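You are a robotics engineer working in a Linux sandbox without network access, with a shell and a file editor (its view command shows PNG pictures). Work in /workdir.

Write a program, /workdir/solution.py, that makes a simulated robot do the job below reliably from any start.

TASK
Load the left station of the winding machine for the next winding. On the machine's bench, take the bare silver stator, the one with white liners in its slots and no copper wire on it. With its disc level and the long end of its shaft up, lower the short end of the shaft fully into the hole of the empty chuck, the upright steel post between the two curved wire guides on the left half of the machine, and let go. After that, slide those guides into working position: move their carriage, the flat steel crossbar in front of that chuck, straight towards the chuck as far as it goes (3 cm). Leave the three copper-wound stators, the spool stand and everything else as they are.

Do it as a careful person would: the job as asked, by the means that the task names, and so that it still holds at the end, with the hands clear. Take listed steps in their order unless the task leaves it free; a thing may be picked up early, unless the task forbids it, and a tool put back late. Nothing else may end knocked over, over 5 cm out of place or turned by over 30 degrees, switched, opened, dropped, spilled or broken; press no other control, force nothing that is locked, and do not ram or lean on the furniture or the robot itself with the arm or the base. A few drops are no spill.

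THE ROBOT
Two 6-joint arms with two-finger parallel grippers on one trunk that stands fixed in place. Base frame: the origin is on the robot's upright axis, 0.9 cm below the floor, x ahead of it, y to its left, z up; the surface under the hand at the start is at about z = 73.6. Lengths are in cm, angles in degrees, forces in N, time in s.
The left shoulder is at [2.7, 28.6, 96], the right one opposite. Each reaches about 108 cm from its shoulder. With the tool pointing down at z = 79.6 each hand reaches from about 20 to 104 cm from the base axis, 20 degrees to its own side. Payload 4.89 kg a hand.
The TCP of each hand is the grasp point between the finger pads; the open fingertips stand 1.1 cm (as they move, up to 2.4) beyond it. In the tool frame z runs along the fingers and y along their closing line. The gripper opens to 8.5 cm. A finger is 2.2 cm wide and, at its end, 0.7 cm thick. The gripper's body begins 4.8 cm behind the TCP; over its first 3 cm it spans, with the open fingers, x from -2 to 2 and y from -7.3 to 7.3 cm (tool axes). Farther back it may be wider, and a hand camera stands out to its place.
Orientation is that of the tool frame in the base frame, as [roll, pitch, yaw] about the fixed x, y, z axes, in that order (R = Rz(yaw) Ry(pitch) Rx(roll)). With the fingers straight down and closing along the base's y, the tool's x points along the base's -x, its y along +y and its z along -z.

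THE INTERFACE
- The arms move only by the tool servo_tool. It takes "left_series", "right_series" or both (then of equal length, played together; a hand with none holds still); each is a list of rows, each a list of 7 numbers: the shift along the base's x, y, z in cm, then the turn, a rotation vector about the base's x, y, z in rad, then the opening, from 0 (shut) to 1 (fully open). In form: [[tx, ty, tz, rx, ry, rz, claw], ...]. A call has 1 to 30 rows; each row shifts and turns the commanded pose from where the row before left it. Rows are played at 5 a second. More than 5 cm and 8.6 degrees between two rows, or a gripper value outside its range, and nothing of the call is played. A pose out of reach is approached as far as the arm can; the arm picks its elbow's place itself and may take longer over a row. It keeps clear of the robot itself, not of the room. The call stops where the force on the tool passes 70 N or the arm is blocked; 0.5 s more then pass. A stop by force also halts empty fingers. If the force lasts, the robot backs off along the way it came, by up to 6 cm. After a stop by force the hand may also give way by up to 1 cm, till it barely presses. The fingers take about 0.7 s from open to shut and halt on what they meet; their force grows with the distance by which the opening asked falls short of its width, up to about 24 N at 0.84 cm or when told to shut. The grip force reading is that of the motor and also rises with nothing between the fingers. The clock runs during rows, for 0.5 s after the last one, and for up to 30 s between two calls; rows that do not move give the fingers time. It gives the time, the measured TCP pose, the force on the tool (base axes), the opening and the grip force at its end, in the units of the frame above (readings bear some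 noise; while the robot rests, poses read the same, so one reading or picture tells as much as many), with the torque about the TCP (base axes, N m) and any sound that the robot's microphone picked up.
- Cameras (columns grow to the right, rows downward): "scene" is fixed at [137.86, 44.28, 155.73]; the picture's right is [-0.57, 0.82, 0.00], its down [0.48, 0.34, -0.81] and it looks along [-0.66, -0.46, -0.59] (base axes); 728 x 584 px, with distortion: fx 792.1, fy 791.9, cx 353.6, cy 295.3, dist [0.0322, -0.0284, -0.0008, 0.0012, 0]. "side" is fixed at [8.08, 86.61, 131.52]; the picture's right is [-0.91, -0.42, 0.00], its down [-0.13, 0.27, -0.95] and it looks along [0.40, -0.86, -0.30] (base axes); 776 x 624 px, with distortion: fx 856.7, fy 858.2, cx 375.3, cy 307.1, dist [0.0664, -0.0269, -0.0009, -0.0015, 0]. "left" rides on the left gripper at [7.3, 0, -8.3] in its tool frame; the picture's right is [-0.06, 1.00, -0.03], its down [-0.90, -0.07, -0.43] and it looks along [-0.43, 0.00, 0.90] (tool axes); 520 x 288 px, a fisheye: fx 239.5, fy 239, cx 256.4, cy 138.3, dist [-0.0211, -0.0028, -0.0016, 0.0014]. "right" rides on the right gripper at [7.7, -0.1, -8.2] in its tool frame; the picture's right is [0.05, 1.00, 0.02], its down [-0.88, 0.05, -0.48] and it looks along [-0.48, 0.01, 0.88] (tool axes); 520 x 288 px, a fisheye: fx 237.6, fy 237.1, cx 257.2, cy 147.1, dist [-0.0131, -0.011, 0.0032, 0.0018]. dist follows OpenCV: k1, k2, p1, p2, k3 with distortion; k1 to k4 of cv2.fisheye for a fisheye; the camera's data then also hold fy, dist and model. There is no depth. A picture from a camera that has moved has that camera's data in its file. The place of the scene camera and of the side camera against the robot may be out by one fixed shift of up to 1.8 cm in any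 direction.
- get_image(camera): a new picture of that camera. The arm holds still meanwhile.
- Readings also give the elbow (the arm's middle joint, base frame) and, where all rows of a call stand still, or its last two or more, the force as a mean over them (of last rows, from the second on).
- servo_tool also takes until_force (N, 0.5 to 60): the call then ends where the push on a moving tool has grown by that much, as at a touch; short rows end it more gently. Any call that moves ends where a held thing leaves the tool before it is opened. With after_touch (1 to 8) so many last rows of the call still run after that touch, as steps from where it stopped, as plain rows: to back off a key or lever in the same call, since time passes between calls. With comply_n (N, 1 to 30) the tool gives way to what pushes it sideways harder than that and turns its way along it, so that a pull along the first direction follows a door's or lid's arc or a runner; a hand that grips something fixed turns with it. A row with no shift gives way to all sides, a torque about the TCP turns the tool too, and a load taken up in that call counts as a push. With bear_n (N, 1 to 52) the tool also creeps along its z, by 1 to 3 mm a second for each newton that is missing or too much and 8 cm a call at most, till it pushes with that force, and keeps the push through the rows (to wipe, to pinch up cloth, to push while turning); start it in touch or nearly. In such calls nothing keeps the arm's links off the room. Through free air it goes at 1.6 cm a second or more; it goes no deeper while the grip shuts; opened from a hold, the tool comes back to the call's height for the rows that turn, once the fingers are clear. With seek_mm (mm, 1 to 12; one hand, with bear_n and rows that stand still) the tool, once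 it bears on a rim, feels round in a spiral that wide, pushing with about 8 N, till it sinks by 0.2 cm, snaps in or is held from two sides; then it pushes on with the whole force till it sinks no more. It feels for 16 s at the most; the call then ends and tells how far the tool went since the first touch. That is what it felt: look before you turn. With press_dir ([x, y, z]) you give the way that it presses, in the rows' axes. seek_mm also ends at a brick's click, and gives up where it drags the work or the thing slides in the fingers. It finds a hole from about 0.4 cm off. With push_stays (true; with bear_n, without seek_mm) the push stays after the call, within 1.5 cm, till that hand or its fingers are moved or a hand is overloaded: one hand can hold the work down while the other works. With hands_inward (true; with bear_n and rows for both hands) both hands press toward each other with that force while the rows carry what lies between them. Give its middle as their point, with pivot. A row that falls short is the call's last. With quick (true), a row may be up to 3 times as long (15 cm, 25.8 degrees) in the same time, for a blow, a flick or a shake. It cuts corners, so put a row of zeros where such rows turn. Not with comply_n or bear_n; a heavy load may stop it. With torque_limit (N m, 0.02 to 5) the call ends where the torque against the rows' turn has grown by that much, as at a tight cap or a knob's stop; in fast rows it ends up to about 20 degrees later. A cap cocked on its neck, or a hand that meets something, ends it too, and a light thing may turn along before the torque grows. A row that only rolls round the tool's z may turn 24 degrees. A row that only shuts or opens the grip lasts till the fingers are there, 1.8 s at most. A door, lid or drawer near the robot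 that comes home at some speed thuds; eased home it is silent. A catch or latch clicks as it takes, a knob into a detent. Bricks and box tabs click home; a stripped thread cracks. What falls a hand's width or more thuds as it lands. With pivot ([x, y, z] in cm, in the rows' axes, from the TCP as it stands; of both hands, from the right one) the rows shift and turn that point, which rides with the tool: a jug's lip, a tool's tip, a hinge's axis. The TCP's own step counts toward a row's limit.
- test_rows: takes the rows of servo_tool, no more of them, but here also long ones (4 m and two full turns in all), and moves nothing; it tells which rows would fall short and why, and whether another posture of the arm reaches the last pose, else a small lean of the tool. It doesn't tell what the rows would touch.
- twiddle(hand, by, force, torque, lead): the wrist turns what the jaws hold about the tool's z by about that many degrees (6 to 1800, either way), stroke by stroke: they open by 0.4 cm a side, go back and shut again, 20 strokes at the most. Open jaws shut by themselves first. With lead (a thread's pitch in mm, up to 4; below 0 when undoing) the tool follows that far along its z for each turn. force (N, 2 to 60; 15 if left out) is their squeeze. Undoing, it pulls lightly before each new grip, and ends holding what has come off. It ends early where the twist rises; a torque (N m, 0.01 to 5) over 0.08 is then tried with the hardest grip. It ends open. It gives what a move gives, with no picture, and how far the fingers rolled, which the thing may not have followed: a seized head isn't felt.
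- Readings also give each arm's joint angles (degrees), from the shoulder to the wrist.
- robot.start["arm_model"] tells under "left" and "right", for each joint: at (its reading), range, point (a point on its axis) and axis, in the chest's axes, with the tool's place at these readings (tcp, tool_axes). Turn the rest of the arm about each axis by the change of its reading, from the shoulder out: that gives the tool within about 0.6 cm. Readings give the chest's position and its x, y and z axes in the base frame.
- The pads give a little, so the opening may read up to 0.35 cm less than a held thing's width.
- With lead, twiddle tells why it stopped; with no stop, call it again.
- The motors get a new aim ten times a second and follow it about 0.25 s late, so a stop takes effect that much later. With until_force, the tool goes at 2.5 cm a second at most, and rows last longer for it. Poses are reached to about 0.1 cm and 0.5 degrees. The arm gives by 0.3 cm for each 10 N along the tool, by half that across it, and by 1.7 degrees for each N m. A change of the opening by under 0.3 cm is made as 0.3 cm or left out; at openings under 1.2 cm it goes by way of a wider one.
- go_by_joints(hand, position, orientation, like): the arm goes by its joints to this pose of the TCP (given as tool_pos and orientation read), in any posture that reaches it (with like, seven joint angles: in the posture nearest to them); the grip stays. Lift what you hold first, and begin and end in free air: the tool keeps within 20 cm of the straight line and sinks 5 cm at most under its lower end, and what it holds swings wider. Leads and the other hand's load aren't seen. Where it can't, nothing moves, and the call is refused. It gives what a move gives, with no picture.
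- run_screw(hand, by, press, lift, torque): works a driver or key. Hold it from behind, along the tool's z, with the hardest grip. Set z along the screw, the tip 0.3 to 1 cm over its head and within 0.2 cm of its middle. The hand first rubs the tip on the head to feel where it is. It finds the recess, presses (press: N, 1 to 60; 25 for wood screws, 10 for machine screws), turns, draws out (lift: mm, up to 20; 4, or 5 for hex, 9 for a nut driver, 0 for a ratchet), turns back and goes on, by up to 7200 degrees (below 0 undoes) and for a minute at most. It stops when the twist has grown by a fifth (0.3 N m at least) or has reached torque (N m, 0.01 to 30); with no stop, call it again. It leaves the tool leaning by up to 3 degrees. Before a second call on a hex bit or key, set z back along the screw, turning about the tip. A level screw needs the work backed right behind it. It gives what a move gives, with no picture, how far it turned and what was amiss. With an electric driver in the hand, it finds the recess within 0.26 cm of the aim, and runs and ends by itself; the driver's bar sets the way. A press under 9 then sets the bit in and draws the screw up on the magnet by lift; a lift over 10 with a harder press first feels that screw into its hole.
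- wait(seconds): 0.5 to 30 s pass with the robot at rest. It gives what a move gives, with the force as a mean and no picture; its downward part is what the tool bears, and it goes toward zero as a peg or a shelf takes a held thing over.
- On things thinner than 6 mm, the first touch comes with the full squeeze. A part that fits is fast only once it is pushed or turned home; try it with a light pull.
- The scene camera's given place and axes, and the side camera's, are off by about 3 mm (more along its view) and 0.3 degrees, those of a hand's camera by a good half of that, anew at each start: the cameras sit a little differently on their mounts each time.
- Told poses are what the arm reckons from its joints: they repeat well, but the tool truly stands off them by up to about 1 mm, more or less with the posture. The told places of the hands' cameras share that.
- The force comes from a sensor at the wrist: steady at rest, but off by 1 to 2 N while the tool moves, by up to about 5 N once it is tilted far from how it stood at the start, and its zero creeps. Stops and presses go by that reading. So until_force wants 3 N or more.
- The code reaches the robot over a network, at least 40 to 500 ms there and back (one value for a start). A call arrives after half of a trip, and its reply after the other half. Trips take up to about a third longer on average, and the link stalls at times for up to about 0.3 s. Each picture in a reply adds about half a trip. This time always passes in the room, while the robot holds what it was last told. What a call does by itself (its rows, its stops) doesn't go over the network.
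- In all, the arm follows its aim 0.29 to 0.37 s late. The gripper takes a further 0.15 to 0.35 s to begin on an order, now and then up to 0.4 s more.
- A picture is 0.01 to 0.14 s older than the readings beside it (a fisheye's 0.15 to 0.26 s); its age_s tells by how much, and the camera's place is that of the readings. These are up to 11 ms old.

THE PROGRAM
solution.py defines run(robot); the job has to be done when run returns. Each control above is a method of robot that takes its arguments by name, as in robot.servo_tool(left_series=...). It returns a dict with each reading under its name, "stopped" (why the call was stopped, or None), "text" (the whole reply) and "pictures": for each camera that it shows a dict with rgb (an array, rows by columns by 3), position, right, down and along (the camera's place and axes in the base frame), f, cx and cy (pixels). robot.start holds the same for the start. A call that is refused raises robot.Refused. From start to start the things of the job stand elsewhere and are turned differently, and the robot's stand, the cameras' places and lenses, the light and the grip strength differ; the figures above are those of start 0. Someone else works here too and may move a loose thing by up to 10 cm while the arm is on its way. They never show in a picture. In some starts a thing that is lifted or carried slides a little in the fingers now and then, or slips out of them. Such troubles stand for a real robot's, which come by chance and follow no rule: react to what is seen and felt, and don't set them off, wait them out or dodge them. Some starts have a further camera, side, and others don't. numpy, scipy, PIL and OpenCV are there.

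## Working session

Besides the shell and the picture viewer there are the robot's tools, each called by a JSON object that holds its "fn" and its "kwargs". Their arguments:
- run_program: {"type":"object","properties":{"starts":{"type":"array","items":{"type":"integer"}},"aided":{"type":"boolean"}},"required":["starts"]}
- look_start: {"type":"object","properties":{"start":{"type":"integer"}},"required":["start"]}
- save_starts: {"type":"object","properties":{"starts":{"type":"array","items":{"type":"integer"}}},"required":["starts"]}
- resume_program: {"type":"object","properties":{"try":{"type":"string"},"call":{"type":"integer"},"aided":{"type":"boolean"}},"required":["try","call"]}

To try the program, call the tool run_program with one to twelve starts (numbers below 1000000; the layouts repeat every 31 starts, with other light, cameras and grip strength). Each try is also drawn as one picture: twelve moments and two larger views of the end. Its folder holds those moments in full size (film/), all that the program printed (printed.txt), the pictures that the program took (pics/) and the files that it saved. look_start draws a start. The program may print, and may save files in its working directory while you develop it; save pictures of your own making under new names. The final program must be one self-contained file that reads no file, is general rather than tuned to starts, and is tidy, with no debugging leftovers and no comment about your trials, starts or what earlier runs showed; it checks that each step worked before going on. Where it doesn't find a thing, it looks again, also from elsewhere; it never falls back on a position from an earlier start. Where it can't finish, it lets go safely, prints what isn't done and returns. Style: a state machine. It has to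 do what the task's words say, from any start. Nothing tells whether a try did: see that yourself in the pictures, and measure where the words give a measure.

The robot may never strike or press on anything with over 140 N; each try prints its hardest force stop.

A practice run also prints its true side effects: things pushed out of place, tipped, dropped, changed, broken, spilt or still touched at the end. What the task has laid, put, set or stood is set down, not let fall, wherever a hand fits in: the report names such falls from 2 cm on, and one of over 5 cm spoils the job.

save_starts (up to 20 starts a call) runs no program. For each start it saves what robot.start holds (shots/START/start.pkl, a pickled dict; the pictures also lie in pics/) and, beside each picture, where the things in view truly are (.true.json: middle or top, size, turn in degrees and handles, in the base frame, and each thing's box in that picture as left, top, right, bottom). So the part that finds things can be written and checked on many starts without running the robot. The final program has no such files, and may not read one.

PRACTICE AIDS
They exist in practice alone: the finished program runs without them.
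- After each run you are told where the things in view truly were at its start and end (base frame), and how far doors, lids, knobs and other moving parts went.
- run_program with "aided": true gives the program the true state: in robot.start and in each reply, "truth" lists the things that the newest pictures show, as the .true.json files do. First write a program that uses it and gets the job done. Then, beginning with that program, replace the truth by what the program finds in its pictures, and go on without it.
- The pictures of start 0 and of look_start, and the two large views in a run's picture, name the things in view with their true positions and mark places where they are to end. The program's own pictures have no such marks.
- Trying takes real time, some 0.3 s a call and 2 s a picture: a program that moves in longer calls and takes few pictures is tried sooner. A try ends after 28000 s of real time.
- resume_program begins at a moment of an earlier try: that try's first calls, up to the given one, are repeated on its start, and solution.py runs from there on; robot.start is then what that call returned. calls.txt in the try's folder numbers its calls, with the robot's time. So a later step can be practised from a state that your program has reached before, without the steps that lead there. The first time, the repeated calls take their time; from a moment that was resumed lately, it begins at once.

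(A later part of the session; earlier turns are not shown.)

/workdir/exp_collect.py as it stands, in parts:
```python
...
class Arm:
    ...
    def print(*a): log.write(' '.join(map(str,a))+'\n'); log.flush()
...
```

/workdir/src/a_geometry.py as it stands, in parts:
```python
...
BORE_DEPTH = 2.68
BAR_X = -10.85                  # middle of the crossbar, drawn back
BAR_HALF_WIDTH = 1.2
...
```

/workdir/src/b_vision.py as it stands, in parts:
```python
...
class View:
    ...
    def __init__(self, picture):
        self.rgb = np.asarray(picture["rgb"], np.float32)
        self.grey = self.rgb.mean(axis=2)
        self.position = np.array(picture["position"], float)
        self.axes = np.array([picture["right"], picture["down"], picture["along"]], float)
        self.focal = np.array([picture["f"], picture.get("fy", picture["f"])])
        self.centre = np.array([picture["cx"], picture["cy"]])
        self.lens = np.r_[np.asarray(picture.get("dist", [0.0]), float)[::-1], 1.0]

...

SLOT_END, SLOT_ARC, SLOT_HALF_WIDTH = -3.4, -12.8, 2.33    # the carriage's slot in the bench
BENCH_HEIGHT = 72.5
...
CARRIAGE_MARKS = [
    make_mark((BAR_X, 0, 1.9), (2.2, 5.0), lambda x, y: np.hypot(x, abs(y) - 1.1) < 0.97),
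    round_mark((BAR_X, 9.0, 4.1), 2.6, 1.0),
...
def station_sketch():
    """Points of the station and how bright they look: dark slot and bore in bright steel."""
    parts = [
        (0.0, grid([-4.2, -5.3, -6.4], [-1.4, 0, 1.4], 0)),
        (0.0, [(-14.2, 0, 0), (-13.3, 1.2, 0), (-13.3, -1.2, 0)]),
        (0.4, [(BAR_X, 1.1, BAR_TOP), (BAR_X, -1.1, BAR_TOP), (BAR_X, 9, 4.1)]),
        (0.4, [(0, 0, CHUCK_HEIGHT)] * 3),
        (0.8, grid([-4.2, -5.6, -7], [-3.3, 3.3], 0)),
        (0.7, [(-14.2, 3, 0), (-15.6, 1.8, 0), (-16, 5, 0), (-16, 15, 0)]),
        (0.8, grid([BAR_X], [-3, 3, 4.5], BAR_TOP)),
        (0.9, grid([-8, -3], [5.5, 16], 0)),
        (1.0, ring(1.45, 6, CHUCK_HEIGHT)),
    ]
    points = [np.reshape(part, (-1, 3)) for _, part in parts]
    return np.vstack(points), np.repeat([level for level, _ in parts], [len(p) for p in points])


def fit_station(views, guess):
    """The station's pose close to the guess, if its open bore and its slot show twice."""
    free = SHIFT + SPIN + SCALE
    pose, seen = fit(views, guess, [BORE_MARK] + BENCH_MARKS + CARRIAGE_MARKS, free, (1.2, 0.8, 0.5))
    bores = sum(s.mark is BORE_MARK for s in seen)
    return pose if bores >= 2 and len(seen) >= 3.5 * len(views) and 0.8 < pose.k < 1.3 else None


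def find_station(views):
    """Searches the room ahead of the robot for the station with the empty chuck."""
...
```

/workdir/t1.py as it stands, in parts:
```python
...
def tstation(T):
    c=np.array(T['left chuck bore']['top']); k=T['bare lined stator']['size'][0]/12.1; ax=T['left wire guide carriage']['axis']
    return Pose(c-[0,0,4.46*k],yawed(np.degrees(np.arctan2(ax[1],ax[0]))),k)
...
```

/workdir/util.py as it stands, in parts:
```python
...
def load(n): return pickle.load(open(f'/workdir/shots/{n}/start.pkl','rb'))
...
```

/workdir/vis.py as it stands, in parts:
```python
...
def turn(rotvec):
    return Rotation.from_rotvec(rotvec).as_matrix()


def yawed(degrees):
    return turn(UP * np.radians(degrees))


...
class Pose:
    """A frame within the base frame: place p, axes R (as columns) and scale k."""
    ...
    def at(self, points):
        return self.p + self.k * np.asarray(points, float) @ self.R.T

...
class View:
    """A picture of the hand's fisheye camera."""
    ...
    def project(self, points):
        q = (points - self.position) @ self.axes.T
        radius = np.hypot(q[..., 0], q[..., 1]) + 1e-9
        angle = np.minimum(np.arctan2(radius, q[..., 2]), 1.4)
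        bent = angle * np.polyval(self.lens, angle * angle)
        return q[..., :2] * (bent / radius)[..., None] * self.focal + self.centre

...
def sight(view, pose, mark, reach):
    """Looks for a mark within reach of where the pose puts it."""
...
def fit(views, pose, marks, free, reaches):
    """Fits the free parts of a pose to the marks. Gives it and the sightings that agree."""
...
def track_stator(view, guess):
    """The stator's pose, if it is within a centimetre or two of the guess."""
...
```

```bash
cd /workdir; cat > calib.py <<'EOF'
from util import *
import vis,copy
from vis import View,Pose,yawed,turn
from t1 import tstation
from scipy.sparse import lil_matrix
MM=[vis.BORE_MARK]+vis.BENCH_MARKS+vis.CARRIAGE_MARKS
runs=[]
for d in sorted(glob.glob('runs/00[345]_*')):
    S=[p for p in pickle.load(open(f'{d}/shots.pkl','rb')) if p['cam']=='left']; st=tstation(S[0]['truth'])
    b=S[0]['truth']['bare lined stator']; st.k=(b['size'][0]+b['size'][2])/24.3; st.p[2]=(st.p[2]+b['foot_top_z'][0])/2
    mo=[];so={}
    for p in S:
        v=View(p); b=p['truth']['bare lined stator']
        if p['tag'] in('survey','machine'):
            for i,m in enumerate(MM):
                s=vis.sight(v,st,m,1.2)
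                if s: mo.append((v,i,s.pixel))
        elif p['tag'] in('bench','stator','pre','at','loaded') and b['tilt']==0:
            g=vis.track_stator(v,Pose(np.array(b['centre'])-[0,0,1.3*st.k],np.eye(3),st.k))
            if g:
                _,seen=vis.fit([v],g,vis.STATOR_MARKS,[0,1,2,3,4,5],(.25,))
                key=tuple(b['centre']); yaw0=so[key][0] if key in so else g.yaw
                sg=1 if np.cos(np.radians(g.yaw-yaw0))>0 else -1
                so.setdefault(key,(yaw0,[]))[1].append((v,sg*np.array([s.mark.point for s in seen]),np.array([s.pixel for s in seen])))
        v.rgb=v.grey=None
    runs.append((d,st,mo,so))
NS=len(MM)*3+4; offs=[NS]
for r in runs: offs.append(offs[-1]+11+4*len(r[3]))
def rr(x,i):
    d,st,mo,so=runs[i]; y=x[offs[i]:offs[i+1]]; out=[y[:3]/.25,y[3:6]/.004,y[6:9]/.06,[y[9]/.3,y[10]/.002]]
    P=Pose(st.p+y[6:9],yawed(st.yaw+y[9]),st.k*(1+y[10])); Rc=turn(y[3:6])
    def pr(v,X):
        w=copy.copy(v); w.position=v.position+y[:3]@v.axes; w.axes=Rc@v.axes; return w.project(X)
    for v,j,px in mo: out.append((pr(v,P.at(MM[j].point+x[3*j:3*j+3]))-px)/.3)
    for n,(c,(yaw0,L)) in enumerate(so.items()):
        z=y[11+4*n:15+4*n]; out.append(z[:3]/.06); Q=Pose(np.array(c)+z[:3]-[0,0,(1.12+x[NS-1])*P.k],yawed(yaw0+z[3]),P.k)
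        for v,pt,px in L:
            hole=np.linalg.norm(pt,axis=1)<3; q=pt*np.where(hole,1+x[NS-3]/2,1+x[NS-4]/5.25)[:,None]; q[:,2]=np.where(hole,0,x[NS-2])
            out.append(((pr(v,Q.at(q))-px)/.6).ravel())
    return np.concatenate(out)
x0=np.zeros(offs[-1]); ls=[len(rr(x0,i)) for i in range(len(runs))]; Sp=lil_matrix((sum(ls),len(x0)),dtype=int); a=0
for i,l in enumerate(ls): Sp[a:a+l,:NS]=1; Sp[a:a+l,offs[i]:offs[i+1]]=1; a+=l
s=least_squares(lambda x:np.concatenate([rr(x,i) for i in range(len(runs))]),x0,jac_sparsity=Sp,loss='soft_l1',x_scale='jac',max_nfev=60); x=s.x
np.set_printoptions(precision=3)
for j,m in enumerate(MM): print(m.point,'->',m.point+x[3*j:3*j+3],sum(o[1]==j for r in runs for o in r[2]))
print('rings',vis.OUTER_SLOT_RING+x[NS-4],vis.HOLE_RING+x[NS-3],'slot z',x[NS-2],'centre over face',1.12+x[NS-1])
np.set_printoptions(precision=2)
for i,r in enumerate(runs): y=x[offs[i]:offs[i+1]]; print(r[0],y[:3],np.degrees(y[3:6]),y[6:9],'%.4f'%y[10],'rms %.2f'%np.sqrt(np.median(rr(x,i)**2)))
EOF
time python3 calib.py
```

```text
[0.   0.   7.15] -> [-0.009 -0.007  7.108] 58
[-3.4   2.33  0.  ] -> [-2.903  2.267 -0.056] 44
[-3.4  -2.33  0.  ] -> [-2.91  -2.439 -0.061] 45
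[-14.6   0.    0. ] -> [-14.254  -0.096  -0.132] 37
[-10.85   0.     1.9 ] -> [-10.794  -0.058   1.692] 43
[-10.85   9.     4.1 ] -> [-11.147   9.014   4.137] 28
[-10.85  -9.     4.1 ] -> [-10.971  -8.977   4.042] 21
rings 5.334420872338484 2.0496912823135833 slot z 0.0024794569056988134 centre over face 1.7358456932995807
runs/003_start7 [ 0.07  0.24 -0.02] [ 0.18 -0.28 -0.16] [ 0.05 -0.04 -0.09] -0.0023 rms 0.16
runs/003_start8 [ 0.16 -0.02 -0.07] [ 0.01 -0.11  0.03] [ 0.01 -0.06  0.03] 0.0013 rms 0.25
runs/004_start1 [ 0.08  0.04 -0.12] [ 0.   -0.23  0.05] [0.   0.01 0.06] 0.0012 rms 0.16
runs/004_start3 [-0.04  0.04 -0.01] [ 0.17 -0.07  0.06] [-0.01 -0.   -0.03] -0.0010 rms 0.16
runs/005_start10 [-0.16  0.01  0.23] [ 0.12 -0.14 -0.04] [-0.04 -0.02 -0.  ] 0.0003 rms 0.19
runs/005_start11 [-0.03 -0.08 -0.17] [ 0.09 -0.19  0.13] [-0.09 -0.02  0.02] 0.0024 rms 0.22
runs/005_start12 [-0.09  0.03  0.2 ] [ 0.25 -0.    0.04] [ 0.03  0.08 -0.  ] 0.0002 rms 0.15
runs/005_start14 [-0.06  0.14  0.2 ] [ 0.03 -0.13  0.05] [-0.03  0.02 -0.04] -0.0011 rms 0.19
runs/005_start2 [0.25 0.01 0.15] [0.13 0.1  0.32] [-0.03  0.05 -0.  ] 0.0012 rms 0.15
runs/005_start4 [-0.01  0.1  -0.05] [ 0.19 -0.18  0.07] [ 0.11 -0.01  0.01] -0.0012 rms 0.15
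runs/005_start5 [0.   0.1  0.24] [ 0.41 -0.26 -0.07] [-0.02 -0.04  0.01] -0.0008 rms 0.19
runs/005_start9 [0.03 0.21 0.01] [-0.08 -0.08  0.04] [0.05 0.04 0.01] -0.0000 rms 0.15
real	0m44.384s
user	1m8.704s
sys	0m4.179s
```

```bash
cd /workdir; sed -i 's/^DISC_THICKNESS = .*/DISC_THICKNESS = 1.65/; s/^SHAFT_TOP = .*/SHAFT_TOP = 7.85/; s/^SHAFT_FOOT = .*/SHAFT_FOOT = -4.37/; s/^OUTER_SLOT_RING = .*/OUTER_SLOT_RING = 5.335/; s/^LINED_SLOT_RING = .*/LINED_SLOT_RING = 4.2/; s/^HOLE_RING = .*/HOLE_RING = 2.05/; s/^CHUCK_HEIGHT = .*/CHUCK_HEIGHT = 7.12/; s/^BAR_X = -10.85 /BAR_X = -10.8  /' src/a_geometry.py
sed -i 's/= -3.4, -12.8, 2.33 /= -2.9, -12.45, 2.35/; s/(BAR_X, 0, 1.9)/(BAR_X, 0, BAR_TOP)/; s/round_mark((BAR_X, \(-\?\)9.0/round_mark((BAR_X - 0.25, \19.0/; s/np.array(\[picture\["cx"\], picture\["cy"\]\])/np.array([picture["cx"], picture["cy"]]) - 0.5/; s/grid(\[-4.2, -5.3, -6.4\]/grid([-3.8, -5.0, -6.2]/; s/\[(-14.2, 0, 0), (-13.3, 1.2, 0), (-13.3, -1.2, 0)\]/[(-13.9, 0, 0), (-13, 1.2, 0), (-13, -1.2, 0)]/' src/b_vision.py
cat src/a_geometry.py src/b_vision.py > vis.py; sed -i 's/1.12+x/1.74+x/g; s/1.3\*st.k/1.74*st.k/' calib.py; sed -i 's/1.12/1.74/' t1.py; python3 calib.py
cat > t2.py <<'EOF'
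from t1 import *
L=[]
for d in sorted(glob.glob('runs/005_*')):
    S=[p for p in pickle.load(open(f'{d}/shots.pkl','rb')) if p['cam']=='left']
    st=tstation(S[0]['truth']); V=[View(p) for p in S]
    f=vis.find_station(V[:2]); print(d,f and (f.p-st.p,round(f.yaw-st.yaw,1),round(f.k/st.k,3)),end=' ')
    f=vis.fit_station(V[:4],f or st); print(f and (f.p-st.p,round(f.yaw-st.yaw,1),round(f.k/st.k,3)),[''.join('x' if vis.sight(v,st,m,.8) else '.' for m in [vis.BORE_MARK]+vis.BENCH_MARKS+vis.CARRIAGE_MARKS) for v in V[:5]])
EOF
python3 t2.py | sed 's/np.float64//g; s/array//g'
```

```text
[0.   0.   7.12] -> [-0.009 -0.009  7.102] 58
[-2.9   2.35  0.  ] -> [-2.902  2.267 -0.056] 44
[-2.9  -2.35  0.  ] -> [-2.913 -2.437 -0.057] 45
[-14.25   0.     0.  ] -> [-14.231  -0.096  -0.124] 38
[-10.8   0.    1.7] -> [-10.794  -0.056   1.695] 43
[-11.05   9.     4.1 ] -> [-11.146   9.013   4.136] 27
[-11.05  -9.     4.1 ] -> [-10.969  -9.083   3.938] 24
rings 5.335837115020705 2.049915790371037 slot z 0.003329861657839228 centre over face 1.7418424743758547
runs/003_start7 [ 0.07  0.23 -0.02] [ 0.06 -0.15 -0.15] [ 0.05 -0.04 -0.08] -0.0022 rms 0.16
runs/003_start8 [ 0.16 -0.03 -0.07] [-0.1   0.01  0.04] [ 0.01 -0.06  0.03] 0.0012 rms 0.27
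runs/004_start1 [ 0.08  0.03 -0.11] [-0.1  -0.12  0.07] [0.01 0.01 0.06] 0.0011 rms 0.16
runs/004_start3 [-0.05  0.03 -0.01] [0.08 0.03 0.04] [-0.01 -0.   -0.03] -0.0011 rms 0.17
runs/005_start10 [-0.17 -0.    0.23] [ 0.02 -0.03 -0.03] [-0.04 -0.02 -0.  ] 0.0003 rms 0.18
runs/005_start11 [-0.03 -0.09 -0.17] [-0.02 -0.08  0.15] [-0.09 -0.02  0.01] 0.0029 rms 0.22
runs/005_start12 [-0.1   0.03  0.2 ] [0.14 0.11 0.08] [0.04 0.08 0.  ] 0.0003 rms 0.15
runs/005_start14 [-0.06  0.13  0.2 ] [-0.08 -0.01  0.05] [-0.03  0.02 -0.04] -0.0010 rms 0.19
runs/005_start2 [ 0.24 -0.01  0.16] [0.03 0.21 0.33] [-0.04  0.05 -0.  ] 0.0008 rms 0.15
runs/005_start4 [-0.02  0.08 -0.04] [ 0.08 -0.07  0.11] [ 0.11 -0.01  0.01] -0.0011 rms 0.15
runs/005_start5 [0.   0.1  0.25] [ 0.29 -0.14 -0.06] [-0.02 -0.04  0.02] -0.0006 rms 0.19
runs/005_start9 [0.02 0.2  0.01] [-0.18  0.04  0.05] [0.05 0.04 0.01] -0.0001 rms 0.16
runs/005_start10 (([-0.16,  0.1 ,  0.17]), (-0.2), 1.005) (([ 0.02,  0.06, -0.07]), (-0.0), 1.004) ['xxxxxx.', 'xxxxxx.', 'xxx.x.x', 'xxx.x.x', 'x......']
runs/005_start11 (([-0.12, -0.12,  0.13]), (-0.0), 1.001) (([ 0.  , -0.15, -0.02]), (-0.0), 1.001) ['xxxxxx.', 'xxxxxx.', 'xxxxxx.', 'xxxxx.x', 'x......']
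runs/005_start12 (([-0.15,  0.32, -0.06]), (0.1), 1.001) (([ 0.13,  0.23, -0.3 ]), (0.2), 1.01) ['xxxxxx.', 'xxxxxx.', 'xxxxxx.', 'xxxxx.x', 'x......']
runs/005_start14 (([-0.06,  0.06,  0.  ]), (-0.1), 1.005) (([-0.03,  0.06, -0.14]), (-0.1), 1.004) ['xxxxxxx', 'xxxx.x.', 'xxxxxxx', 'xxxxx.x', 'x......']
runs/005_start2 (([-0.11,  0.07,  0.06]), (0.2), 1.003) (([-0.13,  0.01, -0.03]), (0.0), 1.002) ['xxxxxx.', 'xxxxxxx', 'xxxxxx.', 'xxxxx.x', 'x......']
runs/005_start4 (([ 0.  , -0.06, -0.19]), (-0.0), 1.0) (([ 0.17, -0.1 , -0.35]), (-0.1), 1.004) ['xxxxxx.', 'xxxxxx.', 'xxx.x..', 'xxxxx.x', 'x......']
runs/005_start5 (([-0.31, -0.26, -0.34]), (0.3), 1.007) (([-0.04, -0.26, -0.69]), (0.4), 1.02) ['xxxxxx.', 'xxxxxx.', 'xxxxxx.', 'xxxxx.x', 'x......']
runs/005_start9 (([ 0.04,  0.01, -0.1 ]), (0.3), 1.004) (([ 0.04,  0.01, -0.19]), (0.3), 0.999) ['xxxxxx.', 'xxxxxx.', 'xxx.x.x', 'xxxxx.x', 'x......']
```

```bash
cd /workdir && ls && cat src/a_geometry.py
```

```text
calib.py
exp_collect.py
exp_head.py
pics
pushopt.py
runs
shots
solution.py
src
start0
t1.py
t2.py
util.py
v
vis.py
"""Loads the bare stator into the left chuck and slides the wire guides home.

The left hand does the work and finds everything with its own camera. Lengths are in cm.
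The shapes of the stator and the machine are nominal: their place, turn and scale are measured.
"""
from collections import namedtuple

import cv2
import numpy as np
from scipy.optimize import least_squares
from scipy.spatial.transform import Rotation

UP = np.array([0.0, 0.0, 1.0])

# Stator frame: origin in the middle of the disc's upper face, z along the long shaft end.
DISC_RADIUS = 6.03
DISC_THICKNESS = 1.65
SHAFT_RADIUS = 0.7
SHAFT_TOP = 7.85
SHAFT_FOOT = -4.37
OUTER_SLOT_RING = 5.335
LINED_SLOT_RING = 4.2
HOLE_RING = 2.05
SLOTS = 16
RESTING_LEAN = 26.0             # degrees, lying on the short shaft end and the rim

# Station frame: origin on the bench under the chuck, x along the carriage's way, z up.
CHUCK_HEIGHT = 7.12
BORE_RADIUS = 0.76
BORE_DEPTH = 2.68
BAR_X = -10.8                   # middle of the crossbar, drawn back
BAR_HALF_WIDTH = 1.2
BAR_TOP = 1.7
STROKE = 2.87


# ---------------------------------------------------------------- geometry

def unit(vector):
    return vector / np.linalg.norm(vector)


def turn(rotvec):
    return Rotation.from_rotvec(rotvec).as_matrix()


def yawed(degrees):
    return turn(UP * np.radians(degrees))


def angle_between(a, b):
    return np.degrees(np.arctan2(np.linalg.norm(np.cross(a, b)), a @ b))


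def turn_onto(a, b):
    """The shortest rotation that takes direction a to direction b."""
    axis = np.cross(a, b)
    return turn(axis / (np.linalg.norm(axis) + 1e-12) * np.radians(angle_between(a, b)))


def ring(radius, count, z=0.0, phase=0.0):
    angles = (np.arange(count) + phase) * 2 * np.pi / count
    return np.c_[radius * np.cos(angles), radius * np.sin(angles), np.full(count, z)]


def grid(xs, ys, z):
    x, y = np.meshgrid(xs, ys, indexing="ij")
    return np.stack([x, y, np.full(x.shape, z)], axis=-1).astype(float)


class Pose:
    """A frame within the base frame: place p, axes R (as columns) and scale k."""

    def __init__(self, p, R, k=1.0):
        self.p, self.R, self.k = np.array(p, float), np.array(R, float), float(k)

    @property
    def axis(self):
        return self.R[:, 2]

    @property
    def yaw(self):
        return np.degrees(np.arctan2(self.R[1, 0], self.R[0, 0]))

    def at(self, points):
        return self.p + self.k * np.asarray(points, float) @ self.R.T

    def local(self, points):
        return (np.asarray(points, float) - self.p) @ self.R / self.k

    def shifted(self, by):
        return Pose(self.p + by, self.R, self.k)

    def turned(self, rotation, pivot):
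        return Pose(pivot + rotation @ (self.p - pivot), rotation @ self.R, self.k)

    def carried(self, old, new):
        """This pose after riding along with a frame that goes from old to new."""
        return self.turned(new.R @ old.R.T, old.p).shifted(new.p - old.p)
```

```bash
cd /workdir && cat src/b_vision.py
```

```text
# ---------------------------------------------------------------- fitting shapes to pictures

class View:
    """A picture of the hand's fisheye camera."""

    def __init__(self, picture):
        self.rgb = np.asarray(picture["rgb"], np.float32)
        self.grey = self.rgb.mean(axis=2)
        self.position = np.array(picture["position"], float)
        self.axes = np.array([picture["right"], picture["down"], picture["along"]], float)
        self.focal = np.array([picture["f"], picture.get("fy", picture["f"])])
        self.centre = np.array([picture["cx"], picture["cy"]]) - 0.5
        self.lens = np.r_[np.asarray(picture.get("dist", [0.0]), float)[::-1], 1.0]

    def project(self, points):
        q = (points - self.position) @ self.axes.T
        radius = np.hypot(q[..., 0], q[..., 1]) + 1e-9
        angle = np.minimum(np.arctan2(radius, q[..., 2]), 1.4)
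        bent = angle * np.polyval(self.lens, angle * angle)
        return q[..., :2] * (bent / radius)[..., None] * self.focal + self.centre

    def shows(self, points):
        pixels = self.project(points)
        return ((pixels >= 0) & (pixels <= np.array(self.grey.shape[::-1]) - 1)).all(axis=-1)

    def sample(self, points, colour=False):
        """The picture's values at a two-dimensional array of points."""
        pixels = self.project(points).astype(np.float32)
        return cv2.remap(self.rgb if colour else self.grey, pixels, None, cv2.INTER_LINEAR,
                         borderMode=cv2.BORDER_REPLICATE)


Mark = namedtuple("Mark", "point template")
Sighting = namedtuple("Sighting", "view mark pixel")
CELL = 0.05


def cells(count):
    return (np.arange(count) - (count - 1) / 2) * CELL


def make_mark(point, size, is_dark):
    """A level patch round a point of a part, with the dark shape that lies in it."""
    patch = grid(cells(round(size[0] / CELL)), cells(round(size[1] / CELL)), 0)
    bright = 1 - is_dark(patch[..., 0], patch[..., 1]).astype(np.float32)
    return Mark(np.array(point, float), cv2.GaussianBlur(bright, (0, 0), 1.5))


def round_mark(point, size, radius):
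    return make_mark(point, (size, size), lambda x, y: np.hypot(x, y) < radius)


def sight(view, pose, mark, reach):
    """Looks for a mark within reach of where the pose puts it."""
    if not view.shows(pose.at(mark.point + ring(0.45 * CELL * min(mark.template.shape), 8))).all():
        return None
    margin = round(reach / CELL)
    rows, columns = mark.template.shape
    patch = mark.point + grid(cells(rows + 2 * margin), cells(columns + 2 * margin), 0)
    values = view.sample(pose.at(patch))
    match = cv2.matchTemplate(values - values.mean(), mark.template, cv2.TM_CCOEFF_NORMED)
    contrast = cv2.matchTemplate(values, mark.template, cv2.TM_CCOEFF)
    match[contrast < 0.1 * values.mean() * mark.template.var() * mark.template.size] = 0
    i, j = np.unravel_index(match.argmax(), match.shape)
    if match[i, j] < 0.6 or not (0 < i < 2 * margin and 0 < j < 2 * margin):
        return None
    fine = [(c - a) / (2 * (2 * b - a - c) + 1e-9)
            for a, b, c in (match[i - 1:i + 2, j], match[i, j - 1:j + 2])]
    offset = CELL * np.array([i - margin + fine[0], j - margin + fine[1], 0])
    return Sighting(view, mark, view.project(pose.at(mark.point + offset)))


def misfit(pose, sightings):
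    return np.array([s.view.project(pose.at(s.mark.point)) - s.pixel for s in sightings])


SHIFT, TILT, SPIN, SCALE = [0, 1, 2], [3, 4], [5], [6]


def fit(views, pose, marks, free, reaches):
    """Fits the free parts of a pose to the marks. Gives it and the sightings that agree."""

    def changed(values):
        change = np.zeros(7)
        change[free] = values
        return Pose(pose.at(change[:3]), pose.R @ turn(0.1 * change[3:6]),
                    pose.k * (1 + 0.1 * change[6]))

    for reach in reaches:
        seen = [s for v in views for m in marks if (s := sight(v, pose, m, reach))]
        if 2 * len(seen) <= len(free):
            return pose, []
        pose = changed(least_squares(
            lambda values: np.r_[misfit(changed(values), seen).ravel(), 0.02 * values],
            np.zeros(len(free)), loss="soft_l1", f_scale=0.3, max_nfev=40).x)
    errors = np.linalg.norm(misfit(pose, seen), axis=1)
    return pose, [s for s, error in zip(seen, errors) if error < 1.2]


def best_apart(scored, spacing, count):
    """The best of (score, pose) pairs, no two of them closer than spacing."""
    kept = []
    for _, pose in sorted(scored, key=lambda pair: -pair[0]):
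        if len(kept) < count and all(np.linalg.norm(pose.p - o.p) > spacing for o in kept):
            kept.append(pose)
    return kept


# ---------------------------------------------------------------- seeing the stator

def outer_slot_mark(point):
    cos, sin = unit(point[:2])

    def is_dark(x, y):
        outward, across = cos * x + sin * y, cos * y - sin * x
        return (abs(outward) < 0.36) & (abs(across) < 0.28 + 0.15 * outward)

    return make_mark(point, (1.1, 1.1), is_dark)


STATOR_MARKS = ([outer_slot_mark(p) for p in ring(OUTER_SLOT_RING, SLOTS, phase=0.5)]
                + [round_mark(p, 1.0, 0.27) for p in ring(HOLE_RING, 6)])


def slot_wave(view, centres, axes, k):
    """How well both rings of slots show round each centre; the phase gives the disc's turn."""
    count = 4 * SLOTS
    rings = np.r_[ring(OUTER_SLOT_RING, count), ring(LINED_SLOT_RING, count)]
    values = np.log(view.sample(centres[:, None] + k * rings @ axes.T) + 30).reshape(-1, 2, count)
    ripple = values - np.roll(values, 2, axis=2)
    ripple /= np.sqrt(2 * (ripple ** 2).mean(axis=2, keepdims=True)) + 0.05
    return (ripple[:, 0] - ripple[:, 1]) @ 1j ** np.arange(count) / count


def spun_to_match(view, pose):
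    """The pose turned about the shaft so that slots and holes lie where the view shows them."""
    phase = np.degrees(np.angle(slot_wave(view, pose.p[None], pose.R, pose.k)[0]))
    options = [Pose(pose.p, pose.R @ yawed((phase + 360 * i) / SLOTS), pose.k)
               for i in range(SLOTS // 2)]
    holes = np.array([option.at(ring(HOLE_RING, 6)) for option in options])
    return options[np.median(view.sample(holes), axis=1).argmin()]


def has_copper(view, pose):
    """Whether the ring of inner slots is markedly redder than the steel hub."""

    def redness(radii):
        rgb = view.sample(pose.at([ring(r, 64) for r in radii]), colour=True)
        return (rgb[..., 0] - rgb[..., 2]) / (rgb[..., 0] + rgb[..., 2] + 30)

    return np.mean(redness((3.3, 3.7, 4.1)) > np.median(redness((1.4, 2.5))) + 0.15) > 0.25


def fit_stator(views, guess, free=SHIFT + TILT + SPIN):
    """The bare stator's pose close to the guess, if every view bears it out."""
    pose, seen = fit(views, guess, STATOR_MARKS, free, (0.6, 0.4, 0.25, 0.25))
    for view in views:
        radii = np.array([np.linalg.norm(s.mark.point) for s in seen if s.view is view])
        if len(radii) < 12 or np.sum(radii < LINED_SLOT_RING) < 3 or has_copper(view, pose):
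            return None
    return pose


def search_stator(view, centres, normals, k):
    """The bare stator, given candidates for its face's centre and normal."""
    scored = []
    for normal in normals if len(centres) else []:
        axes = turn_onto(UP, normal)
        strength = abs(slot_wave(view, centres, axes, k))
        scored += [(strength[i], Pose(centres[i], axes, k))
                   for i in np.argsort(-strength)[:20] if strength[i] > 0.3]
    for guess in best_apart(scored, 0.5, 8):
        if pose := fit_stator([view], spun_to_match(view, guess)):
            return pose
    return None


def leaning(degrees, count):
    return list(ring(np.sin(np.radians(degrees)), count, np.cos(np.radians(degrees))))


def find_stator(view, station, k, height=0.0):
    """Searches the view for the bare stator, standing or leaning at a height over the bench."""
    plane = station.at(grid(np.arange(-68, 14, 0.3), np.arange(-70, 24, 0.3), height - SHAFT_FOOT))
    image = np.log(view.sample(plane) + 30)
    detail = np.minimum(abs(image - cv2.GaussianBlur(image, (0, 0), 2)), 0.15)
    detail = cv2.GaussianBlur(detail, (0, 0), 3)
    steps = np.rint(ring(4.6 / 0.3, 12)[:, :2]).astype(int)
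    all_round = np.sort([np.roll(detail, tuple(step), axis=(0, 1)) for step in steps], axis=0)[1]
    likely = np.argsort(-(all_round * view.shows(plane)).ravel())[:5000]
    normals = [UP] + leaning(RESTING_LEAN / 2, 6) + leaning(RESTING_LEAN, 16)
    return search_stator(view, plane.reshape(-1, 3)[likely], normals, k)


def track_stator(view, guess):
    """The stator's pose, if it is within a centimetre or two of the guess."""
    if pose := fit_stator([view], guess):
        return pose
    steps = np.arange(-1.8, 1.81, 0.3)
    centres = guess.at([grid(steps, steps, z) for z in np.arange(-2.4, 1.21, 0.2)])
    normals = [guess.R @ n for n in [UP] + leaning(5, 6) + leaning(10, 12)]
    return search_stator(view, centres.reshape(-1, 3), normals, guess.k)


# ---------------------------------------------------------------- seeing the station

SLOT_END, SLOT_ARC, SLOT_HALF_WIDTH = -2.9, -12.45, 2.35   # the carriage's slot in the bench
BENCH_HEIGHT = 72.5

BORE_MARK = round_mark((0, 0, CHUCK_HEIGHT), 2.5, BORE_RADIUS)
BENCH_MARKS = [
    make_mark((SLOT_END, SLOT_HALF_WIDTH, 0), (1.6, 1.6), lambda x, y: (x < 0) & (y < 0)),
    make_mark((SLOT_END, -SLOT_HALF_WIDTH, 0), (1.6, 1.6), lambda x, y: (x < 0) & (y > 0)),
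    make_mark((SLOT_ARC - 1.8, 0, 0), (2.6, 5.4),
              lambda x, y: np.hypot(x - 1.8, y) < SLOT_HALF_WIDTH),
]
CARRIAGE_MARKS = [
    make_mark((BAR_X, 0, BAR_TOP), (2.2, 5.0), lambda x, y: np.hypot(x, abs(y) - 1.1) < 0.97),
    round_mark((BAR_X - 0.25, 9.0, 4.1), 2.6, 1.0),
    round_mark((BAR_X - 0.25, -9.0, 4.1), 2.6, 1.0),
]


def station_sketch():
    """Points of the station and how bright they look: dark slot and bore in bright steel."""
    parts = [
        (0.0, grid([-3.8, -5.0, -6.2], [-1.4, 0, 1.4], 0)),
        (0.0, [(-13.9, 0, 0), (-13, 1.2, 0), (-13, -1.2, 0)]),
        (0.4, [(BAR_X, 1.1, BAR_TOP), (BAR_X, -1.1, BAR_TOP), (BAR_X, 9, 4.1)]),
        (0.4, [(0, 0, CHUCK_HEIGHT)] * 3),
        (0.8, grid([-4.2, -5.6, -7], [-3.3, 3.3], 0)),
        (0.7, [(-14.2, 3, 0), (-15.6, 1.8, 0), (-16, 5, 0), (-16, 15, 0)]),
        (0.8, grid([BAR_X], [-3, 3, 4.5], BAR_TOP)),
        (0.9, grid([-8, -3], [5.5, 16], 0)),
        (1.0, ring(1.45, 6, CHUCK_HEIGHT)),
    ]
    points = [np.reshape(part, (-1, 3)) for _, part in parts]
    return np.vstack(points), np.repeat([level for level, _ in parts], [len(p) for p in points])


def fit_station(views, guess):
    """The station's pose close to the guess, if its open bore and its slot show twice."""
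    free = SHIFT + SPIN + SCALE
    pose, seen = fit(views, guess, [BORE_MARK] + BENCH_MARKS + CARRIAGE_MARKS, free, (1.2, 0.8, 0.5))
    bores = sum(s.mark is BORE_MARK for s in seen)
    return pose if bores >= 2 and len(seen) >= 3.5 * len(views) and 0.8 < pose.k < 1.3 else None


def find_station(views):
    """Searches the room ahead of the robot for the station with the empty chuck."""
    points, levels = station_sketch()
    levels = unit(levels - levels.mean())
    scored = []
    for z in np.arange(64.0, 90.0, 1.5):
        places = grid(np.arange(70, 110, 0.7), np.arange(-30, 30, 0.7), z).reshape(-1, 3)
        k = z / BENCH_HEIGHT
        for yaw in range(-15, 16, 6):
            spots = places[:, None] + k * points @ yawed(yaw).T
            score = 0
            for view in views:
                values = view.sample(spots)
                values -= values.mean(axis=1, keepdims=True)
                score = score + values @ levels / (np.linalg.norm(values, axis=1) + 60)
            scored += [(score[i], Pose(places[i], yawed(yaw), k)) for i in np.argsort(-score)[:5]]
    found = [pose for guess in best_apart(scored, 2.0, 6) if (pose := fit_station(views, guess))]
    leftmost = max((pose.p[1] for pose in found), default=0)
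    return next((pose for pose in found if pose.p[1] > leftmost - 10), None)
```

```bash
cd /workdir && cat util.py && cat exp_head.py && cat t1.py
```

```text
import pickle, json, glob, numpy as np, cv2
def load(n): return pickle.load(open(f'/workdir/shots/{n}/start.pkl','rb'))
def truth(n):
    d={}
    for f in glob.glob(f'/workdir/shots/{n}/pics/*.true.json'):
        for t in json.load(open(f))['things']: d[t['name']]=t
    return d
from scipy.spatial.transform import Rotation as Rot
class Cam:
    def __init__(s,p):
        s.rgb=p.get('rgb'); s.pos=np.array(p['position'],float)
        M=np.array([p['right'],p['down'],p['along']],float); u,_,vt=np.linalg.svd(M); s.R=u@vt
        s.f=np.array([p['f'],p.get('fy',p['f'])]); s.c=np.array([p['cx'],p['cy']])
        s.fish=p.get('model')=='fisheye'; s.k=np.array(p.get('dist',[0]*5),float)
    def proj(s,P):
        q=(np.asarray(P,float)-s.pos)@s.R.T; k=s.k
        if s.fish:
            r=np.hypot(q[...,0],q[...,1])+1e-12; t=np.arctan2(r,q[...,2]); t2=t*t
            d=q[...,:2]*(t*(1+t2*(k[0]+t2*(k[1]+t2*(k[2]+t2*k[3]))))/r)[...,None]
        else:
            x=q[...,0]/q[...,2]; y=q[...,1]/q[...,2]; r2=x*x+y*y; g=1+r2*(k[0]+r2*(k[1]+r2*k[4]))
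            d=np.stack([x*g+2*k[2]*x*y+k[3]*(r2+2*x*x),y*g+k[2]*(r2+2*y*y)+2*k[3]*x*y],-1)
        return d*s.f+s.c
    def ray(s,uv):
        uv=np.asarray(uv,float); sh=uv.shape[:-1]; d=((uv-s.c)/s.f).reshape(-1,2); k=s.k
        if s.fish:
            r=np.hypot(*d.T)+1e-12; t=r.copy()
            for _ in range(8):
                t2=t*t; t=r/(1+t2*(k[0]+t2*(k[1]+t2*(k[2]+t2*k[3]))))
            q=np.c_[d*(np.sin(t)/r)[:,None],np.cos(t)]
        else:
            q=cv2.undistortPoints(d[:,None],np.eye(3),k)[:,0]; q=np.c_[q,np.ones(len(q))]; q/=np.linalg.norm(q,axis=1)[:,None]
        return (q@s.R).reshape(sh+(3,))
    def onz(s,uv,z):
        r=s.ray(uv); return s.pos+r*((z-s.pos[2])/r[...,2])[...,None]
def tri(cs,uvs):
    A=np.zeros((3,3)); b=np.zeros(3)
    for c,uv in zip(cs,uvs):
        r=c.ray(uv); M=np.eye(3)-np.outer(r,r); A+=M; b+=M@c.pos
    P=np.linalg.solve(A,b); return P,[round(float(np.linalg.norm(c.proj(P)-uv)),1) for c,uv in zip(cs,uvs)]
def loadpic(path):
    p=json.load(open(path.replace('.png','.json'))); p['rgb']=cv2.imread(path)[...,::-1].copy(); return Cam(p)
def fk(m,q,chest=(0.02,0,96)):
    R=np.eye(3); t=np.zeros(3); pts=[]
    for a0,p,ax,a in zip(m['at'],m['point'],m['axis'],q):
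        p=np.array(p); pts.append(R@p+t+chest)
        Rj=Rot.from_rotvec(np.array(ax)*np.radians(a-a0)).as_matrix()
        t=t+R@(p-Rj@p); R=R@Rj
    return R@np.array(m['tcp'])+t+chest, R@np.array(m['tool_axes']).T, pts
def toolR(az,tilt,flip=False):
    R=Rot.from_euler('z',az,degrees=True).as_matrix()@Rot.from_euler('y',-tilt,degrees=True).as_matrix()@np.diag([-1.,1,-1])
    return R@np.diag([-1.,-1,1]) if flip else R
from scipy.optimize import least_squares
def ik(m,P,R,q0=None):
    idx=[0,1,3,4,5,6]; q0=np.array(m['at'] if q0 is None else q0,float)
    lo=np.array(m['range'])[idx,0]; hi=np.array(m['range'])[idx,1]
    def res(x):
        q=np.zeros(7); q[idx]=x; p,r,_=fk(m,q); return np.r_[p-P,30*Rot.from_matrix(r@R.T).as_rotvec()]
    s=least_squares(res,np.clip(q0[idx],lo+1e-3,hi-1e-3),bounds=(lo,hi)); q=np.zeros(7); q[idx]=s.x
    return q,np.linalg.norm(s.fun)
np.set_printoptions(precision=2,suppress=True,linewidth=160)
def rect(cam,o,ex,ey,w,h,res,interp=cv2.INTER_CUBIC):
    u=np.arange(-w,w,res); v=np.arange(-h,h,res)
    P=np.array(o)+u[None,:,None]*np.array(ex)+v[:,None,None]*np.array(ey)
    uv=cam.proj(P).astype(np.float32); return cv2.remap(cam.rgb,uv[...,0],uv[...,1],interp)
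def mosaic(ims,cols,w,path='v/a.png',labels=None):
    h=max(int(i.shape[0]*w/i.shape[1]) for i in ims); out=[]
    for k,i in enumerate(ims):
        if i.ndim==2: i=np.dstack([i]*3)
        t=np.zeros((h,w,3),np.uint8); r=cv2.resize(i,(w,int(i.shape[0]*w/i.shape[1])),interpolation=cv2.INTER_CUBIC if w>i.shape[1] else cv2.INTER_AREA); t[:r.shape[0]]=r
        if labels: cv2.putText(t,str(labels[k]),(5,20),0,.6,(255,0,255),2)
        out.append(t)
    while len(out)%cols: out.append(out[0]*0)
    cv2.imwrite('/workdir/'+path,np.vstack([np.hstack(out[i:i+cols]) for i in range(0,len(out),cols)])[...,::-1])
import numpy as np, pickle
from scipy.spatial.transform import Rotation as Rot
def toolR(az,tilt):
    return Rot.from_euler('z',az,degrees=True).as_matrix()@Rot.from_euler('y',-tilt,degrees=True).as_matrix()@np.diag([-1.,1,-1])
class Arm:
    def __init__(s,robot,hand):
        s.robot=robot; s.hand=hand; s.r=robot.start; s.claw=1.0; s.sync()
    def sync(s):
        s.p=np.array(s.r[s.hand+'_tool_pos']); s.R=Rot.from_euler('xyz',s.r[s.hand+'_orientation'],degrees=True).as_matrix()
    def move(s,p,R=None,step=3.0,**kw):
        R=s.R if R is None else R; p=np.array(p,float); s.sync()
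        d=np.array(p)-s.p; w=Rot.from_matrix(R@s.R.T).as_rotvec()
        n=int(max(1,np.ceil(np.linalg.norm(d)/step),np.ceil(np.degrees(np.linalg.norm(w))/6)))
        rows=[list(d/n)+list(w/n)+[s.claw]]*n+[[0]*6+[s.claw]]*2
        for i in range(0,len(rows),30):
            s.r=s.robot.servo_tool(**{s.hand+'_series':rows[i:i+30]},**kw)
            if s.r['stopped']: print('STOP',s.r['stopped']); s.sync(); return False
        s.p=np.array(p,float); s.R=R; return True
from util import *
import vis, time
from vis import View,Pose,yawed
def tstation(T):
    c=np.array(T['left chuck bore']['top']); k=T['bare lined stator']['size'][0]/12.1; ax=T['left wire guide carriage']['axis']
    return Pose(c-[0,0,4.46*k],yawed(np.degrees(np.arctan2(ax[1],ax[0]))),k)
if __name__=='__main__':
  for d in ('003_start7','003_start8','004_start1','004_start3'):
    S=[p for p in pickle.load(open(f'runs/{d}/shots.pkl','rb')) if p['cam']=='left']
    st=tstation(S[0]['truth']); V=[View(p) for p in S]
    t=time.time(); f=vis.find_station(V[:2]); print(d,'station',f and (f.p-st.p,f.yaw-st.yaw,f.k/st.k),time.time()-t)
    marks=[vis.BORE_MARK]+vis.BENCH_MARKS+vis.CARRIAGE_MARKS
    f,seen=vis.fit(V[:4],st,marks,[0,1,2,5,6],(1,.5,.5)); print(f.p-st.p,f.yaw-st.yaw,f.k/st.k,len(seen))
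    for m in marks:
        g,s=vis.fit(V[:4],st,[m],[0,1,2],(1,.5,.5)); print('   ',m.point,st.local(g.p),len(s))
    last=None
    for p,v in zip(S,V):
        if p['tag'] in('machine',): continue
        t=time.time(); g=last and vis.track_stator(v,last if p['tag'] not in('held','in') else last.carried(tool,Pose(p['tcp'],Rot.from_euler('xyz',p['ori'],degrees=True).as_matrix()))); how='track'
        if not g: g=vis.find_stator(v,st,st.k); how='find'
        b=p['truth']['bare lined stator']
        if g:
            _,seen=vis.fit([v],g,vis.STATOR_MARKS,[0,1,2,3,4,5],(.25,)); last=g; tool=Pose(p['tcp'],Rot.from_euler('xyz',p['ori'],degrees=True).as_matrix())
            print(' ',p['tag'],how,g.at([0,0,1.74])-b['centre'],'tilt %.1f/%d n=%d rms=%.2f t=%.1f'%(vis.angle_between(g.axis,vis.UP),b['tilt'],len(seen),vis.misfit(g,seen).std(),time.time()-t))
        else: print(' ',p['tag'],None)
```

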